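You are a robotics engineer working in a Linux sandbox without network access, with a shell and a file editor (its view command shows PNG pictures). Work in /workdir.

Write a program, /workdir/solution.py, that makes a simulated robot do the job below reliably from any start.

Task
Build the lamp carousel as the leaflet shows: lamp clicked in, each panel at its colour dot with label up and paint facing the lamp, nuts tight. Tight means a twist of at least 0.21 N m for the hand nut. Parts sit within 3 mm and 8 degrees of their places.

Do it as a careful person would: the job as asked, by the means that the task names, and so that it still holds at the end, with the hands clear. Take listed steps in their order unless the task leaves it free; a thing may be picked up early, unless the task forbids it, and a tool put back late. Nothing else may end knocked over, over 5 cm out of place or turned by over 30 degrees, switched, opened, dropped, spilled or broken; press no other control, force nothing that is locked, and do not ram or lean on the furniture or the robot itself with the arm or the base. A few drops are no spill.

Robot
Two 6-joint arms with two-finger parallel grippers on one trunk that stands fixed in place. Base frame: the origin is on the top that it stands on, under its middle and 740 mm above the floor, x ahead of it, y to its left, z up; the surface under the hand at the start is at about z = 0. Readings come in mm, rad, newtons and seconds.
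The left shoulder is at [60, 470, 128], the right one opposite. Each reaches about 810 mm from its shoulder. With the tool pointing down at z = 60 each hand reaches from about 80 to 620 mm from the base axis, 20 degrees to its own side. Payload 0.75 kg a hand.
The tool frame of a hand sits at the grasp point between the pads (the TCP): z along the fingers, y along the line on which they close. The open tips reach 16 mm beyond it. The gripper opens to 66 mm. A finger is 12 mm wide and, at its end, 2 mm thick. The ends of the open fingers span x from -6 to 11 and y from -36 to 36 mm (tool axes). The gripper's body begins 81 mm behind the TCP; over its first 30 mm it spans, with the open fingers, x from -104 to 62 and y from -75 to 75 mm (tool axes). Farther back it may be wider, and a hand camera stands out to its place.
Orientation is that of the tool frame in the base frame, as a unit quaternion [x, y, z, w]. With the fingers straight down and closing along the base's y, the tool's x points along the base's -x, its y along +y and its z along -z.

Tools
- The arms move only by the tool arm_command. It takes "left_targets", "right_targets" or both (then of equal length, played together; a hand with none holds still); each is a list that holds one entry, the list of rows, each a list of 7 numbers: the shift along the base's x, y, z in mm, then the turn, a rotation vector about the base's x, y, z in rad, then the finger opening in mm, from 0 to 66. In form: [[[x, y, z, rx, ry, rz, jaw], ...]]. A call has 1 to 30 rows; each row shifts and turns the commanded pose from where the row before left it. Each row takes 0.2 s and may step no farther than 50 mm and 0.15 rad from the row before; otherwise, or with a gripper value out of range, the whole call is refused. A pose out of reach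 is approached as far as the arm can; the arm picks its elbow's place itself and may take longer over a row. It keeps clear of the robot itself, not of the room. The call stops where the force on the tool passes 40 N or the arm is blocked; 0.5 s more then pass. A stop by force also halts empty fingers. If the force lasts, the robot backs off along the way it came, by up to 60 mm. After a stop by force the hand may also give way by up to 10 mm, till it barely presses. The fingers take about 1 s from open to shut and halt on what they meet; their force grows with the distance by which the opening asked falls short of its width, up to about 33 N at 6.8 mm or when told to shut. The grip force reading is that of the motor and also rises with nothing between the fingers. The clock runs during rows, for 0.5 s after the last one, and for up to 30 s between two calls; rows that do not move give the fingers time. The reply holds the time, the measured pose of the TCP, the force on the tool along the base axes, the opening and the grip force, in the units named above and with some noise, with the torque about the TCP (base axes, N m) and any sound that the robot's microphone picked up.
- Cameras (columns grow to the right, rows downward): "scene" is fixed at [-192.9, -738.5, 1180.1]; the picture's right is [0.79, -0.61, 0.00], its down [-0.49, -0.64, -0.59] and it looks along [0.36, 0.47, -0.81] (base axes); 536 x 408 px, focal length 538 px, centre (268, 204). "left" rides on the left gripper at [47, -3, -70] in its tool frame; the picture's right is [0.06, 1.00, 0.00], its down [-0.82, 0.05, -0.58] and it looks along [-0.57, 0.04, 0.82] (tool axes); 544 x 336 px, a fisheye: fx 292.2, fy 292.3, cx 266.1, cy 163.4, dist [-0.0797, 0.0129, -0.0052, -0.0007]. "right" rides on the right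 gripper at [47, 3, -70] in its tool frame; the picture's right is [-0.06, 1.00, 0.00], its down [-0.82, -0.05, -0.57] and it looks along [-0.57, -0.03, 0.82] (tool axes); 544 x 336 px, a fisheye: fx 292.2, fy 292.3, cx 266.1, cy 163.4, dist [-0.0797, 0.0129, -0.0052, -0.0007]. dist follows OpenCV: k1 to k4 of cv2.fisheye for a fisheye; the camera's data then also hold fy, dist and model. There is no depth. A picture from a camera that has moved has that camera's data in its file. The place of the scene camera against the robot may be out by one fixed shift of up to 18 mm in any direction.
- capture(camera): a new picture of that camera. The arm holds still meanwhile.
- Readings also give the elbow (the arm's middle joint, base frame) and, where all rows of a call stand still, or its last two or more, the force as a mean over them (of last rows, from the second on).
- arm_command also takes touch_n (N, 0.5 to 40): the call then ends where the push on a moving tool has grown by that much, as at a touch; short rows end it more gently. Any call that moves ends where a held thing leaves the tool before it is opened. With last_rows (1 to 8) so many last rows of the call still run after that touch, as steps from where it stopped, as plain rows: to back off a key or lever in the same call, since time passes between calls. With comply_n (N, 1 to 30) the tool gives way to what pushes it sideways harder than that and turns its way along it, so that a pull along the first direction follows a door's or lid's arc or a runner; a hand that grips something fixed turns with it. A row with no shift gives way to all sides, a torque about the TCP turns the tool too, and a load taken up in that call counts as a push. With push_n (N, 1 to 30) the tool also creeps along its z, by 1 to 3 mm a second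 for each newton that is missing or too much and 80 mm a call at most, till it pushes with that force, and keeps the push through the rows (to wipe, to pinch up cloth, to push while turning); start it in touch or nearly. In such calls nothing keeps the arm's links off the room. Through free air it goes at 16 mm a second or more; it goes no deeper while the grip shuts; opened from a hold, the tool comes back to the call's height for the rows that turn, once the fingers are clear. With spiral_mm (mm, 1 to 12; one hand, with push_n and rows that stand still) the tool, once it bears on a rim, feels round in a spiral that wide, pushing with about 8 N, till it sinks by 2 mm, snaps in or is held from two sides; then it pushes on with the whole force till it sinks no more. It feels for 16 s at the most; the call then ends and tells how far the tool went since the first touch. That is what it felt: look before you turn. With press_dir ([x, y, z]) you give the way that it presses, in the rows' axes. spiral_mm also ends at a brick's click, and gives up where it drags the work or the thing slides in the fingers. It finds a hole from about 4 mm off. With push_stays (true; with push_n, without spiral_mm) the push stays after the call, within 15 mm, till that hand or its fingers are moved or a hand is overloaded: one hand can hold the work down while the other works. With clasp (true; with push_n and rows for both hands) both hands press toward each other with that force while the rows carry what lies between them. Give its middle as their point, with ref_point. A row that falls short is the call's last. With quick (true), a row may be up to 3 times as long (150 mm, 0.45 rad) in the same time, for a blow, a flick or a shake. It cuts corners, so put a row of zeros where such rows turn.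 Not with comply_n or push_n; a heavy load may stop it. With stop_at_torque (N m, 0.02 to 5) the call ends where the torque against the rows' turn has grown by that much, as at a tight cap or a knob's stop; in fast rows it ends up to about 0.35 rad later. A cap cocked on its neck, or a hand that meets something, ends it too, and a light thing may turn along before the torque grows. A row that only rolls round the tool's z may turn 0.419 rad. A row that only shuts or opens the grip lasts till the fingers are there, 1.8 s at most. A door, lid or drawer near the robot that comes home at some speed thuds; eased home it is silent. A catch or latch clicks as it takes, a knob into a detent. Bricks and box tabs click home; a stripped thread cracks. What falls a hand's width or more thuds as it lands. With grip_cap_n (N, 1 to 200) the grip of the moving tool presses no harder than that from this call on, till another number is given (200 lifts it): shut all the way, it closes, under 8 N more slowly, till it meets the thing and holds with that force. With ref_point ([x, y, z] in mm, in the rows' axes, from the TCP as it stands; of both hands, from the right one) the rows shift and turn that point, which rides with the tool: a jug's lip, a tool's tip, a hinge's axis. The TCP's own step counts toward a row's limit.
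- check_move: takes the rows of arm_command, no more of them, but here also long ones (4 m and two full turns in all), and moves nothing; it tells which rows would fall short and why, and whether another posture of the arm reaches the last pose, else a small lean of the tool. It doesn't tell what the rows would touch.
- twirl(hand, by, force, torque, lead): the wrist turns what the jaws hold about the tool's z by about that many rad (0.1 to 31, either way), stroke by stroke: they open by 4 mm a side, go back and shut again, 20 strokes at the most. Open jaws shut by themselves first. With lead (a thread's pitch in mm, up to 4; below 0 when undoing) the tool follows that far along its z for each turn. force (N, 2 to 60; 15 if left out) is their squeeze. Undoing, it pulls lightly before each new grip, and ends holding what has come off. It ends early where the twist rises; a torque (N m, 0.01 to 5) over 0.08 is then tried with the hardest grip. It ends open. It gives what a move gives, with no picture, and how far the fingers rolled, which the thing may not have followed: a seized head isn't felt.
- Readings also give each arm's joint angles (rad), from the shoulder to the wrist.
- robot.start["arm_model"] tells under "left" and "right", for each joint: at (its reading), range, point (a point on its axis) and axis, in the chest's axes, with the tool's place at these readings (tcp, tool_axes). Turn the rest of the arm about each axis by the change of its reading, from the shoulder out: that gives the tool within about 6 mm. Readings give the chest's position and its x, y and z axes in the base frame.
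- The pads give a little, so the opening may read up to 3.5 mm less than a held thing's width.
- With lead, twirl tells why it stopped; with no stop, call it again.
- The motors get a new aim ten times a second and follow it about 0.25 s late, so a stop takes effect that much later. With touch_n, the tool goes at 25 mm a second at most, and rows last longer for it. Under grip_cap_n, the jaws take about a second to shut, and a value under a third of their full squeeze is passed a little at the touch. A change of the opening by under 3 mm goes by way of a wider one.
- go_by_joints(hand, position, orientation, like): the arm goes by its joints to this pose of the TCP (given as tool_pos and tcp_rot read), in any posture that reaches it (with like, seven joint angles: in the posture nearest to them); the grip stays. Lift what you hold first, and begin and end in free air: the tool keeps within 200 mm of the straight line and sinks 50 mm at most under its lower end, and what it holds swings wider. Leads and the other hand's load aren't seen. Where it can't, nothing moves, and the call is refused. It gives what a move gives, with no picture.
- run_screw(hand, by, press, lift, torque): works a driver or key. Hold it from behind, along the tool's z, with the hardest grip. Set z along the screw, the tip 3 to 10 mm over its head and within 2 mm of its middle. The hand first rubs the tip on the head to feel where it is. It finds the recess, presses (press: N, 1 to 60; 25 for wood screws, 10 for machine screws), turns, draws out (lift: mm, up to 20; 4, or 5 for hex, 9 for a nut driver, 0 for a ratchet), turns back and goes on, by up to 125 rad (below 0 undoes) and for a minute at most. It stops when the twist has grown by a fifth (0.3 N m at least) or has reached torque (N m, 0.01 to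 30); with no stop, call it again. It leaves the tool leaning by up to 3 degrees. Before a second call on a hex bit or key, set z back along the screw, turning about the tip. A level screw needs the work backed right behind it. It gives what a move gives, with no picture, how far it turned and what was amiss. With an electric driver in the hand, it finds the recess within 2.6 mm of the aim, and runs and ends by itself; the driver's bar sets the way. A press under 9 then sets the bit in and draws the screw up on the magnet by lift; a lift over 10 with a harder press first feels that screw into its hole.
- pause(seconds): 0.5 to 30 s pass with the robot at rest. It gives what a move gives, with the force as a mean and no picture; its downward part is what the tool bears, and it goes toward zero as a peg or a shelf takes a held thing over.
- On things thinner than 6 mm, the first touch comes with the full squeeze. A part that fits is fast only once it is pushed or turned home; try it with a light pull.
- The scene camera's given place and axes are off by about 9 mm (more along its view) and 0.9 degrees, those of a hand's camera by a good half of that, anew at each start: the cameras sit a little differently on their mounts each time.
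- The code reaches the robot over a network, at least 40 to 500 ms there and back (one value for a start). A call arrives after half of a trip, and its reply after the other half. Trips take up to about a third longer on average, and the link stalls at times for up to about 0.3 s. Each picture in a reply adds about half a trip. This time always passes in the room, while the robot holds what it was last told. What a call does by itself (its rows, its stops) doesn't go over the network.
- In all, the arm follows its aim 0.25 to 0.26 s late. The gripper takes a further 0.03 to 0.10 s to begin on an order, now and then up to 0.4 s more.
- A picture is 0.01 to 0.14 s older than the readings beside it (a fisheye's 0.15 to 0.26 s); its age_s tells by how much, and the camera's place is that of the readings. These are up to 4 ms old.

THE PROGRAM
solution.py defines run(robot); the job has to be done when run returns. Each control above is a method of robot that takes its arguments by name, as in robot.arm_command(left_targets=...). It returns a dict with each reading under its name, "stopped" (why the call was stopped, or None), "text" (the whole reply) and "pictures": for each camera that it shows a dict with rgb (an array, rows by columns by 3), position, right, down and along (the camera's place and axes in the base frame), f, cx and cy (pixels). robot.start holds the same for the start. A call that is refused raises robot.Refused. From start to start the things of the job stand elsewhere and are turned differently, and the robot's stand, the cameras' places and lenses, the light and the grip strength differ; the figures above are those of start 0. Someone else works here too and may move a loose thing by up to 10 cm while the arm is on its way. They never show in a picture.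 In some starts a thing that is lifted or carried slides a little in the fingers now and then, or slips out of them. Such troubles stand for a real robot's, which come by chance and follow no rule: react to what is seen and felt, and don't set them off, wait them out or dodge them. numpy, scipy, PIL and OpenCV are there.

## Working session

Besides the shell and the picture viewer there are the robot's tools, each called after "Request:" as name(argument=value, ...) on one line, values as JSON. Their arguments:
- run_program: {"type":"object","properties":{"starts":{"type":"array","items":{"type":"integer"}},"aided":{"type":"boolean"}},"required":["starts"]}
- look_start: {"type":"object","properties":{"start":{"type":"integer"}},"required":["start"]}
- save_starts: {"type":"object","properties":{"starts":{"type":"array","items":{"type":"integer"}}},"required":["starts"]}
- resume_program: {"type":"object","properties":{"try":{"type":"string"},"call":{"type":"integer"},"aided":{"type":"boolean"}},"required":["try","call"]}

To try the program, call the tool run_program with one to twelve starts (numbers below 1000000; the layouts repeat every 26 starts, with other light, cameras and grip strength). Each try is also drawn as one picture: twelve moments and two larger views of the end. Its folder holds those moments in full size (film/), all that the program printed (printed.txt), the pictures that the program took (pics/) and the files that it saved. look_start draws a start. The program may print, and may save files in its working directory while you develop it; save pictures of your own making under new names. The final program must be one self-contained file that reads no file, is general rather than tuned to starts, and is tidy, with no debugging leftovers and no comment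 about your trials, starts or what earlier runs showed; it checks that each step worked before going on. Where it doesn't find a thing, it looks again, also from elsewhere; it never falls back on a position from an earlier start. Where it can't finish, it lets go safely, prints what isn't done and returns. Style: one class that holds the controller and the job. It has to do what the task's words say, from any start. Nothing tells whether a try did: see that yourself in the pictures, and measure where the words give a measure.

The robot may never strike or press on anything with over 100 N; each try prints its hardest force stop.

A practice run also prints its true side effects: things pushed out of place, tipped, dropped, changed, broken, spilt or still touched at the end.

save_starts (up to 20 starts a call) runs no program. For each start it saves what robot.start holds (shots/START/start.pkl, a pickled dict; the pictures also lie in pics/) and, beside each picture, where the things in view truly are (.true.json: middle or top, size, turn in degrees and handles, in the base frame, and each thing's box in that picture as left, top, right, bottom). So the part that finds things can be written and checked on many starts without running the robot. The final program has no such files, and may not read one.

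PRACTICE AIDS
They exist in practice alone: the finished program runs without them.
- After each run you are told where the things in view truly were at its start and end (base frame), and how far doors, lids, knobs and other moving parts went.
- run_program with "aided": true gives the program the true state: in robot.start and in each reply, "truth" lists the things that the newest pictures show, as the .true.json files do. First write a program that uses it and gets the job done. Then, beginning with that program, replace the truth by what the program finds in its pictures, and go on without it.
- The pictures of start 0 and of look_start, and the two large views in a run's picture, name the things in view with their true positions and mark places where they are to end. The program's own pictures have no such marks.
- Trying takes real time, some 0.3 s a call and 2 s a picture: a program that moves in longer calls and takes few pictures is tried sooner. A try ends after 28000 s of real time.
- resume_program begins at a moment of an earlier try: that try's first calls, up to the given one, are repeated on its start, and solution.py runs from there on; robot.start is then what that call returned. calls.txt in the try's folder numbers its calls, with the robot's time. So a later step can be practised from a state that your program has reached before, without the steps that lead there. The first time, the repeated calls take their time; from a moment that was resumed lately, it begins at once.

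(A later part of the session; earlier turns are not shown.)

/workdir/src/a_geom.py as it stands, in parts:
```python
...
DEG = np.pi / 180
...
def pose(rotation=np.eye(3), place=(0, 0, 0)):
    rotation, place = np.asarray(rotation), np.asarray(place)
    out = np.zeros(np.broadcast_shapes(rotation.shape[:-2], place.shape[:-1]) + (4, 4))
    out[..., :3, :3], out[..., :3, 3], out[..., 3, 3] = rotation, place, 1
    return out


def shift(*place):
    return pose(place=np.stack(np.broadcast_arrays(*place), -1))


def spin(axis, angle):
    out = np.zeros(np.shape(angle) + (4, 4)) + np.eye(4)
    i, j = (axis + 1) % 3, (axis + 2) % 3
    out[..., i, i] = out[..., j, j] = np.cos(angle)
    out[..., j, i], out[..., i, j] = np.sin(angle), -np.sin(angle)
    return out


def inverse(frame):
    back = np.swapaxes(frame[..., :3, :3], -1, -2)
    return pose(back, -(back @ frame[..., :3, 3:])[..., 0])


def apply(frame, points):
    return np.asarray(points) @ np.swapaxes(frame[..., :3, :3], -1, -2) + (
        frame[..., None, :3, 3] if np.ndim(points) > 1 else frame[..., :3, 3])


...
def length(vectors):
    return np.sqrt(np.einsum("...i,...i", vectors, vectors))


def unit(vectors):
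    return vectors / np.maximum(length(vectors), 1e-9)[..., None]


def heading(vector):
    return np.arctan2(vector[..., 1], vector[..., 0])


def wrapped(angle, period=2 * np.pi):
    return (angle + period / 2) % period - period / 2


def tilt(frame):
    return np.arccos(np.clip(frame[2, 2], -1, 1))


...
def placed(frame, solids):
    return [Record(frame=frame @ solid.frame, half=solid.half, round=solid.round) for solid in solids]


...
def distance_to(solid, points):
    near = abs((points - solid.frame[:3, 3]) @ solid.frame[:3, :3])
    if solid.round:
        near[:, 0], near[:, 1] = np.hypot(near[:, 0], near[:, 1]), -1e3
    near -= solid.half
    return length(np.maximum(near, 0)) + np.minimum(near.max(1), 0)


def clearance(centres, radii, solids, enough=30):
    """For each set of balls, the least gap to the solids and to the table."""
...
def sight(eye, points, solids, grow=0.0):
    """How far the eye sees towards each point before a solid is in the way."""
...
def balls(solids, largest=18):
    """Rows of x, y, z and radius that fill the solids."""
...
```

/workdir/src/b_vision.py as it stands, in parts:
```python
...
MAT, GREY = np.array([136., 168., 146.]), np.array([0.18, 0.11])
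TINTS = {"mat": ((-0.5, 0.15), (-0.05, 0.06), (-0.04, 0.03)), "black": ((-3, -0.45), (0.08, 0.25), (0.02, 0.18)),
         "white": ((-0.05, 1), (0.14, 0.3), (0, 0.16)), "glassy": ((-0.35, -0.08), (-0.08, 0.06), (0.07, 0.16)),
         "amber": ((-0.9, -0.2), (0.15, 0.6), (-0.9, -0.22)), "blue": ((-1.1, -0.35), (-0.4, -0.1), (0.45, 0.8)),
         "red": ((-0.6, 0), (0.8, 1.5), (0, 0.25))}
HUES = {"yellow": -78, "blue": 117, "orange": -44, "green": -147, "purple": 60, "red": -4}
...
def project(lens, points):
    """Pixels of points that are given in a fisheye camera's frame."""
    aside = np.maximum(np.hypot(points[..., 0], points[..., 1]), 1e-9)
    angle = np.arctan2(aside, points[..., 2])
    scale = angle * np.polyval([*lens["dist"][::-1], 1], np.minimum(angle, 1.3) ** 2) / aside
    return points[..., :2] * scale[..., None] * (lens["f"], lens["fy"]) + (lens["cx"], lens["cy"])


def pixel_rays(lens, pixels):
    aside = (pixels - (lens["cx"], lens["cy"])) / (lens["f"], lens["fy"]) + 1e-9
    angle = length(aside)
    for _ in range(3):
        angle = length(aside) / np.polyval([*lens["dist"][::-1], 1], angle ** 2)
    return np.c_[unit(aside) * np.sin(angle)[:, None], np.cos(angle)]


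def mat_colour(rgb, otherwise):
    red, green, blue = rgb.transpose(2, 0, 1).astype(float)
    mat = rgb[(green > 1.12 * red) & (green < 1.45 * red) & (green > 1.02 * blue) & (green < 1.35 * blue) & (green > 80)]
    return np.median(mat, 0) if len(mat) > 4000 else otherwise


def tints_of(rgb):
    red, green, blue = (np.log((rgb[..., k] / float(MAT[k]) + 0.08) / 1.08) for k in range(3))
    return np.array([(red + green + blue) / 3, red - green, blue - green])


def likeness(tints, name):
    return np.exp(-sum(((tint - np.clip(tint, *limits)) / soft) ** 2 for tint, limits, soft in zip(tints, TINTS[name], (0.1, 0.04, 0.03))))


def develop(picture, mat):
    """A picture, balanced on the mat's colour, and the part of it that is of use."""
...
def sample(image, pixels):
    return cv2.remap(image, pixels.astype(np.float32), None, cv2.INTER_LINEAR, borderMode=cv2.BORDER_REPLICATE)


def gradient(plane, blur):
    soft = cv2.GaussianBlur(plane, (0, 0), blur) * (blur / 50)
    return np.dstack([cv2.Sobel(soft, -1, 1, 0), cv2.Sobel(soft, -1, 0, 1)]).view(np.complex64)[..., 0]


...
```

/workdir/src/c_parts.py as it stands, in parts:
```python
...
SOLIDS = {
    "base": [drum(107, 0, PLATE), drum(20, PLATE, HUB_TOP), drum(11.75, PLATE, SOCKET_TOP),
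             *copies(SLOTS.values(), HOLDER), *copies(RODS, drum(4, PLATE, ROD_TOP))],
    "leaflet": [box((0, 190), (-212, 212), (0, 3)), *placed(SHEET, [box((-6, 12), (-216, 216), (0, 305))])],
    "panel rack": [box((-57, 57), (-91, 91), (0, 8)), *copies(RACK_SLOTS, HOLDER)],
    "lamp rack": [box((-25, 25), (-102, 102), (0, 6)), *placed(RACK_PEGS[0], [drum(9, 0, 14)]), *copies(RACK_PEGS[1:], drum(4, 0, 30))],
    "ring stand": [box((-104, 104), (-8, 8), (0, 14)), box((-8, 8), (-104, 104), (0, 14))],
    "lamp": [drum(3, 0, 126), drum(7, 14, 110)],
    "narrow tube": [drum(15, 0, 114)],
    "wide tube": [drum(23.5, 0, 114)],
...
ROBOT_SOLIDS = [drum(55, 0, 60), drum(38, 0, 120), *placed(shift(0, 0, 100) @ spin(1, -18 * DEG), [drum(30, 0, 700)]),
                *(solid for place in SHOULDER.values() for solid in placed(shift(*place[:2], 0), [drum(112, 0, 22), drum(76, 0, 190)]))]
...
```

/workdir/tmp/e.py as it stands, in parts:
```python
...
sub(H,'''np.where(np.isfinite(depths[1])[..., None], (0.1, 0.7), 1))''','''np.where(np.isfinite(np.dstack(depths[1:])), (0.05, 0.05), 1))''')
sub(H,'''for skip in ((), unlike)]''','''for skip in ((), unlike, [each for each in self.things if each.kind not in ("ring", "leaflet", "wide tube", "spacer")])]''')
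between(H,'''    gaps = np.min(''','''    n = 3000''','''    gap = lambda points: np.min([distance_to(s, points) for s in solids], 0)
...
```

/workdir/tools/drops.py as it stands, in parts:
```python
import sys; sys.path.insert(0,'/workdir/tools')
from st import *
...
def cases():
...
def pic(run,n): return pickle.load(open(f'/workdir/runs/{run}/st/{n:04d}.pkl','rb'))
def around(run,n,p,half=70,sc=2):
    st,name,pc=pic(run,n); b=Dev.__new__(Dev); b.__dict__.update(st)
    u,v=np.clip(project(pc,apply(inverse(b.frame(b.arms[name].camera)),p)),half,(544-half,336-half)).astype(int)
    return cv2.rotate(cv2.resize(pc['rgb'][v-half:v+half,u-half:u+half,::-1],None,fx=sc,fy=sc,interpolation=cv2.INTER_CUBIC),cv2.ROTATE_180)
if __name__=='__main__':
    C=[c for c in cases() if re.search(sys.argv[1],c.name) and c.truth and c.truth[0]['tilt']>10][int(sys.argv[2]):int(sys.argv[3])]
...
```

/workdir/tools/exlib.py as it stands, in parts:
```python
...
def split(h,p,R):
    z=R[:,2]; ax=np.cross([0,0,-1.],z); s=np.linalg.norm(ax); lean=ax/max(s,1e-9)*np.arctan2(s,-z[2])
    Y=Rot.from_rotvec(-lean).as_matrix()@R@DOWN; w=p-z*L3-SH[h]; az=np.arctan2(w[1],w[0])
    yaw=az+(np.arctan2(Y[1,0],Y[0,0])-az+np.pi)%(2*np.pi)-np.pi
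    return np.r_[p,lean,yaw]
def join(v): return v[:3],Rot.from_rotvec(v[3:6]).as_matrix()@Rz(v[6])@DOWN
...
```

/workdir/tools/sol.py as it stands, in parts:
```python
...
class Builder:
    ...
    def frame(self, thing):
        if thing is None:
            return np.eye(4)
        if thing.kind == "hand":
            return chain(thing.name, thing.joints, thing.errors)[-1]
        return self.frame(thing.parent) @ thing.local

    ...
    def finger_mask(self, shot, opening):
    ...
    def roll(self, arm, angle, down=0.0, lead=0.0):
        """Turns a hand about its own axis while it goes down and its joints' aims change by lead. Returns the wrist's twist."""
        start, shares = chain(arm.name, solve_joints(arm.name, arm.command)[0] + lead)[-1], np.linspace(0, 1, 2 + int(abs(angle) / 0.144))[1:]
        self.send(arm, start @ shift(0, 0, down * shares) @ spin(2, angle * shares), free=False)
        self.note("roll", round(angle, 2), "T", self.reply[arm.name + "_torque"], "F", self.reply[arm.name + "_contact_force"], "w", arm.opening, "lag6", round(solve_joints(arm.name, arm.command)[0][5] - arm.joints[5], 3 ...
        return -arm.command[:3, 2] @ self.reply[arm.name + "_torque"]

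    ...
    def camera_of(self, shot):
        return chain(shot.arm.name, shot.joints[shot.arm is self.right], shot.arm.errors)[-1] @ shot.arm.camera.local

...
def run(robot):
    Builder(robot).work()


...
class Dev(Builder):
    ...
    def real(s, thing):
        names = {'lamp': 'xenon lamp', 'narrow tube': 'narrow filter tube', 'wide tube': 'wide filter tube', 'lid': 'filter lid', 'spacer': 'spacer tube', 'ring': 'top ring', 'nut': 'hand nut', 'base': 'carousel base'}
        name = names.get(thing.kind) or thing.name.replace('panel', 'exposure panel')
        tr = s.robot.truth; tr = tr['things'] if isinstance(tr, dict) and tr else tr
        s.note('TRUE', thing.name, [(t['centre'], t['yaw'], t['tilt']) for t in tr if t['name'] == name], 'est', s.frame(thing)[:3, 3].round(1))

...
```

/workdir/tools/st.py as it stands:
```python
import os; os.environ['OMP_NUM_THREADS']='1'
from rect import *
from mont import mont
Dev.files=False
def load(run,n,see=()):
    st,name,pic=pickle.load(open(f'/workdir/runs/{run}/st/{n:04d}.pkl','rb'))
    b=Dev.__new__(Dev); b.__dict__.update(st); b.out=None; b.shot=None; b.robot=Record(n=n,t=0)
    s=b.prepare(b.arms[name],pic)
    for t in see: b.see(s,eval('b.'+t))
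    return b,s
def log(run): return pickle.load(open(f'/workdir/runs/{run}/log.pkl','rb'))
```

View /workdir/tmp/m.png

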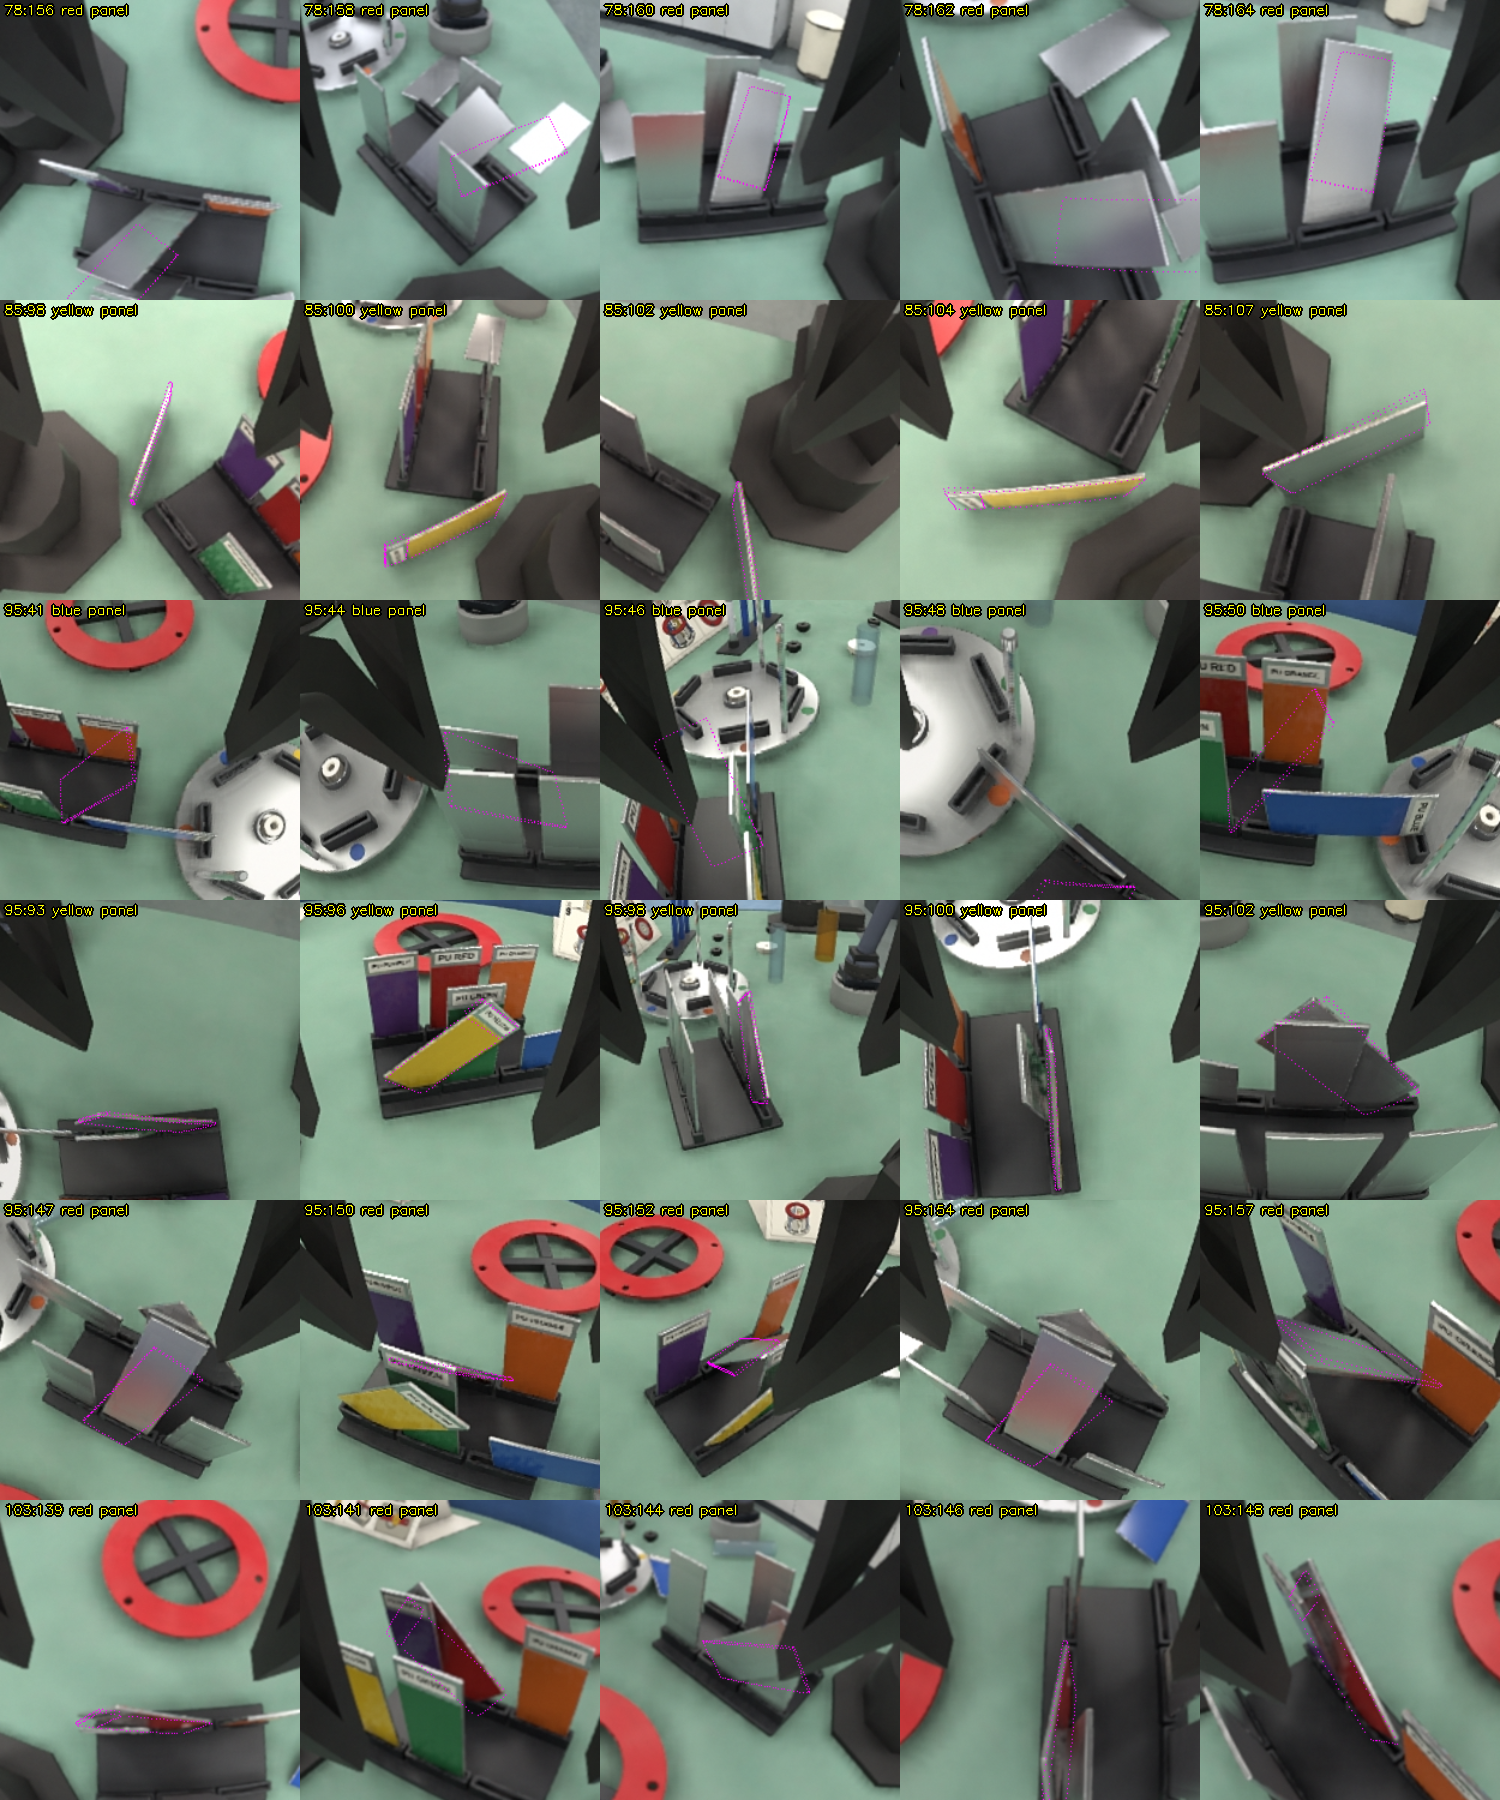

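```bash
cd /workdir; cat > tmp/hunt.py <<'E'
import sys; sys.path.insert(0,'/workdir/tools')
from drops import *
TINTS["pale"]=((-0.45, 1), (0.09, 0.32), (-0.03, 0.2))
TINT_OF={"panel rack":"black","lamp rack":"black","ring stand":"black","nut":"black","ring":"red","spacer":"blue","wide tube":"amber","narrow tube":"glassy"}
def middle_of(kind):
    return shift(0,0,max(s.frame[2,3]+s.half[2] for s in SOLIDS[kind])/2)
def traces(self, shot, thing):
    camera, tints = self.camera_of(shot), tints_of(shot.rgb)
    rows, columns = np.indices(shot.free.shape)[:, 1::3, 1::3]
    points = apply(camera, pixel_rays(shot.lens, np.c_[columns.ravel(), rows.ravel()]))
    own = TINT_OF.get(thing.kind, "pale")
    unlike = [each for each in self.things if TINT_OF.get(each.kind, own) != own]
    depths = [cv2.resize(sight(camera[:3, 3], points, ROBOT_SOLIDS + self.solids((thing, shot.arm, *skip), cameras=True), 2).reshape(rows.shape), shot.free.shape[::-1], interpolation=cv2.INTER_NEAREST) for skip in ((), unlike, [each for each in self.things if each.kind not in ("ring", "leaflet", "wide tube", "spacer")])]
    colour = np.dstack(tints[1:]) - GREY
    paint = np.exp(-(wrapped(heading(colour) - HUES.get(thing.name.split()[0], 0) * DEG) / 0.4) ** 4) * np.clip((length(colour) - 0.25) / 0.12, 0, 1)
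    signs = np.minimum(2 * np.dstack([likeness(tints, own), paint]) - 1, np.where(np.isfinite(np.dstack(depths[1:])), (0.05, 0.05), 1))
    grain = sum(gradient(plane, 1.0) ** 2 for plane in cv2.split(shot.rgb))
    grain = cv2.GaussianBlur(np.dstack([grain.real, grain.imag]) / (abs(grain) + GR)[..., None], (0, 0), BL)
    return np.dstack([np.dstack([signs, grain]) * shot.free[..., None], np.minimum(depths[0], 1e4)]).astype(np.float32)
GR,BL,EW=1.0,1.5,2.0
def hunt(self, shots, thing, around, reach=220):
    views = [(shot, self.camera_of(shot), traces(self, shot, thing)) for shot in shots]
    def signs(points):
        for shot, camera, maps in views:
            local = apply(inverse(camera), points).astype(np.float32)
            pixels = project(shot.lens, local)
            found = sample(maps, pixels)
            yield camera[:3, 3], pixels, found[..., :4] * (length(local) < found[..., 4] + 6)[..., None]
    middle = middle_of(thing.kind)
    solids = placed(inverse(middle), SOLIDS[thing.kind])
    b = balls(solids); cloud = self.rng.uniform(-1, 1, (40000, 3)) * ((abs(b[:, :3]) + b[:, 3:]).max(0) + 14)
    gap = lambda points: np.min([distance_to(s, points) for s in solids], 0)
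    P=60
    skin, halo = cloud[abs(gap(cloud) + 0.6) < 0.6][:P], cloud[gap(cloud) > 9][:20]
    normals = unit(np.stack([gap(skin + 0.1 * axis) - gap(skin - 0.1 * axis) for axis in np.eye(3)], 1))
    corners = np.array([(0, -25, -60), (0, 25, -60), (0, 25, 60), (0, -25, 60)])
    border = np.vstack([np.linspace(corners[k - 1], corners[k], n, endpoint=False) for k, n in enumerate((10, 5, 10, 5))])
    probes = np.vstack([skin, halo] + [border] * (thing.kind == "panel"))
    painted = (thing.kind == "panel") & (normals[:, 0] < -0.5) & (skin[:, 2] < 40)
    mirror = (thing.kind == "panel") & (normals[:, 0] > 0.5)
    others = ROBOT_SOLIDS + self.solids((thing, self.left, self.right), cameras=True)
    def score(frames):
        points, ways = apply(frames, probes), normals @ np.swapaxes(frames[:, :3, :3], 1, 2)
        total = 0
        for eye, pixels, found in signs(points):
            way = unit(eye - frames[:, :3, 3]); front = np.maximum(ways @ way[:, :, None], 0)[..., 0]
            value = np.where(painted, 1.5 * found[:, :P, 1], found[:, :P, 0]) * np.where(mirror, 0.5 * np.clip(0.3 + 2 * (2 * front * ways[..., 2] - way[:, 2:]), 0.1, 1), 1)
            total += 4 * ((value * front).mean(1) - 0.6 * front.mean(1) * np.maximum(found[:, P:P + 20, :1 + (thing.kind == "panel")].max(2), 0).mean(1))
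            if thing.kind == "panel":
                along = unit(np.roll(pixels[:, P + 20:], -1, 1) - pixels[:, P + 20:]) @ (1, -1j)
                total -= EW * (found[:, P + 20:, 2:] @ (1, 1j) * along ** 2).real.mean(1)
        support = clearance(points[:, -30:] if thing.kind == "panel" else points[:, :P:2], 0, others, 12)
        return total / len(views) - 0.04 * np.maximum(abs(support - 2) - 3, 0) - 0.003 * np.maximum(length(frames[:, :2, 3] - around[:2]) - 90, 0)
    n = 4000
    grid = np.r_[around[:2], 0] + self.rng.uniform(-1, 1, (300, 300, 3)) ** (1, 1, 2) * (reach, reach, 140)
    p = np.maximum(sum(found[..., 0] + (thing.kind == "panel") * (found[..., 1] + (found[..., 1] != 0)) for _, _, found in signs(grid)) + 1, 0.05).ravel() ** 2 * np.exp(-(length(grid[..., :2] - around[:2]).ravel() / 130) ** 2)
    places = grid.reshape(-1, 3)[self.rng.choice(len(p), n, p=p / p.sum())]
    turns = Rotation.random(n, self.rng).as_matrix()
    turns[::2] = (spin(2, self.rng.uniform(0, 7, n // 2)) @ spin(1, self.rng.integers(4, size=n // 2) * np.pi / 2))[:, :3, :3]
    frames = pose(turns, places) @ pose(place=-probes[self.rng.integers(P, size=n)] * 0.8)
    frames[:, 2, 3] -= np.minimum(apply(frames, probes[:P])[..., 2].min(1), 0)
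    size = length(probes).max()
    scores = score(frames)
    for step, keep in zip(np.geomspace(25, 3, 60), np.geomspace(400, 20, 60).astype(int)):
        order = np.argsort(-scores); frames, scores = frames[order], scores[order]
        crowd = np.tril(length(frames[:800, None, :3, 3] - frames[:800, :3, 3]) < 20, -1).sum(1)
        frames = frames[np.argsort(0.004 * crowd - scores[:800])[:keep]]
        jitter = self.rng.normal(size=(keep * 6, 6)) * step * np.repeat([1, 1.5 / size], 3) * self.rng.uniform(0, 1, (keep * 6, 6)) ** 2; jitter[::6] = 0
        pivot = pose(place=skin[self.rng.integers(P, size=keep * 6)])
        tries = frames[:, None] @ (pivot @ pose(Rotation.from_rotvec(jitter[:, 3:]).as_matrix(), jitter[:, :3]) @ inverse(pivot)).reshape(keep, 6, 4, 4)
        scores = score(tries.reshape(-1, 4, 4)).reshape(keep, 6)
        frames, scores = tries[range(keep), scores.argmax(1)], scores.max(1)
    out = []
    for k in np.argsort(-scores):
        if all(length(frames[k, :3, 3] - f[:3, 3]) > 15 for f, _ in out): out.append((frames[k], scores[k]))
    return [(f @ inverse(middle), s) for f, s in out[:3]]

def setup(c, which):
    b,_=load(c.run,which[-1]); b.misfits=[]; shots=[]
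    for n in which:
        st,name,pc=pic(c.run,n); arm=b.arms[name]
        s=develop(pc,mat_colour(pc['rgb'],arm.mat)); s.arm=arm; s.joints=[a.joints for a in st['arms'].values()]; s.free&=~b.finger_mask(s,st['arms'][name].opening); s.marks=[]; s.n=n; shots.append(s)
    return b,shots
if __name__=='__main__':
  known={}
  for c in cases():
    if not re.search(sys.argv[1],c.name+c.run): continue
    b,shots=setup(c,c.far+c.near*int(sys.argv[2])); t=b.things[c.index]; t0=time.process_time()
    for (r,i),f in known.items():
        if r==c.run: b.things[i].local=f
    out=hunt(b,shots,t,c.at)
    res=[]
    for f,s in out:
        ce=(f@middle_of(t.kind))[:3,3]; tr=min(c.truth,key=lambda x:length(ce-x['centre'])) if c.truth else dict(centre=[0,0,0],tilt=0)
        if length(ce-tr['centre'])<20: known.setdefault((c.run,c.index),f)
        res.append(f"s{s:.2f} d{length(ce-tr['centre']):.0f} t{tilt(f)/DEG:.0f}/{tr['tilt']}")
    print(c.run[9:],c.n0,c.name,f'{time.process_time()-t0:.1f}s',' | '.join(res),flush=True)
E
(python3 tmp/hunt.py "panel.*start(78|79|81|85)" 1 > tmp/d0.txt & python3 tmp/hunt.py "panel.*start(89|95|103)" 1 > tmp/d1.txt; wait); cat tmp/d0.txt tmp/d1.txt
```

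```text
78 45 blue panel 10.2s s1.31 d11 t84/94
78 98 yellow panel 10.2s s1.42 d10 t90/90
78 153 red panel 8.7s s0.99 d9 t38/41 | s0.70 d24 t121/41 | s0.68 d49 t12/41
79 38 blue panel 8.9s s1.56 d2 t36/37
79 93 yellow panel 10.7s s2.54 d9 t40/37
81 36 blue panel 10.2s s1.64 d1 t89/90
81 91 yellow panel 9.5s s0.85 d3 t7/4 | s0.78 d24 t158/4 | s0.73 d16 t171/4
81 118 red panel 9.6s s1.28 d16 t3/3
85 38 blue panel 9.1s s1.54 d3 t90/90
85 95 yellow panel 10.4s s1.30 d4 t89/90 | s0.96 d16 t88/90 | s0.72 d126 t90/90
85 145 red panel 10.3s s2.83 d3 t92/92
85 221 orange panel 9.6s s1.50 d3 t89/91
85 272 green panel 10.9s s2.27 d3 t92/93 | s1.46 d16 t84/93
89 36 blue panel 11.7s s1.63 d5 t90/90
89 90 yellow panel 11.3s s3.32 d5 t93/94
89 147 red panel 12.4s s2.72 d3 t104/105
89 222 orange panel 9.9s s0.91 d15 t6/4 | s0.85 d9 t10/4 | s0.50 d101 t96/4
89 269 green panel 9.1s s2.65 d2 t37/37
95 38 blue panel 10.1s s0.74 d16 t93/84 | s0.62 d128 t93/84 | s0.51 d116 t9/84
95 90 yellow panel 9.7s s1.02 d4 t51/48
95 144 red panel 9.8s s1.22 d4 t146/34 | s0.87 d23 t37/34 | s0.82 d66 t176/34
103 36 blue panel 10.8s s2.40 d4 t90/90
103 85 yellow panel 12.0s s1.23 d6 t1/0 | s1.19 d20 t6/0
103 136 red panel 11.0s s1.07 d3 t44/44 | s0.90 d36 t93/44 | s0.89 d21 t90/44
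103 187 orange panel 12.3s s1.57 d6 t77/77
```

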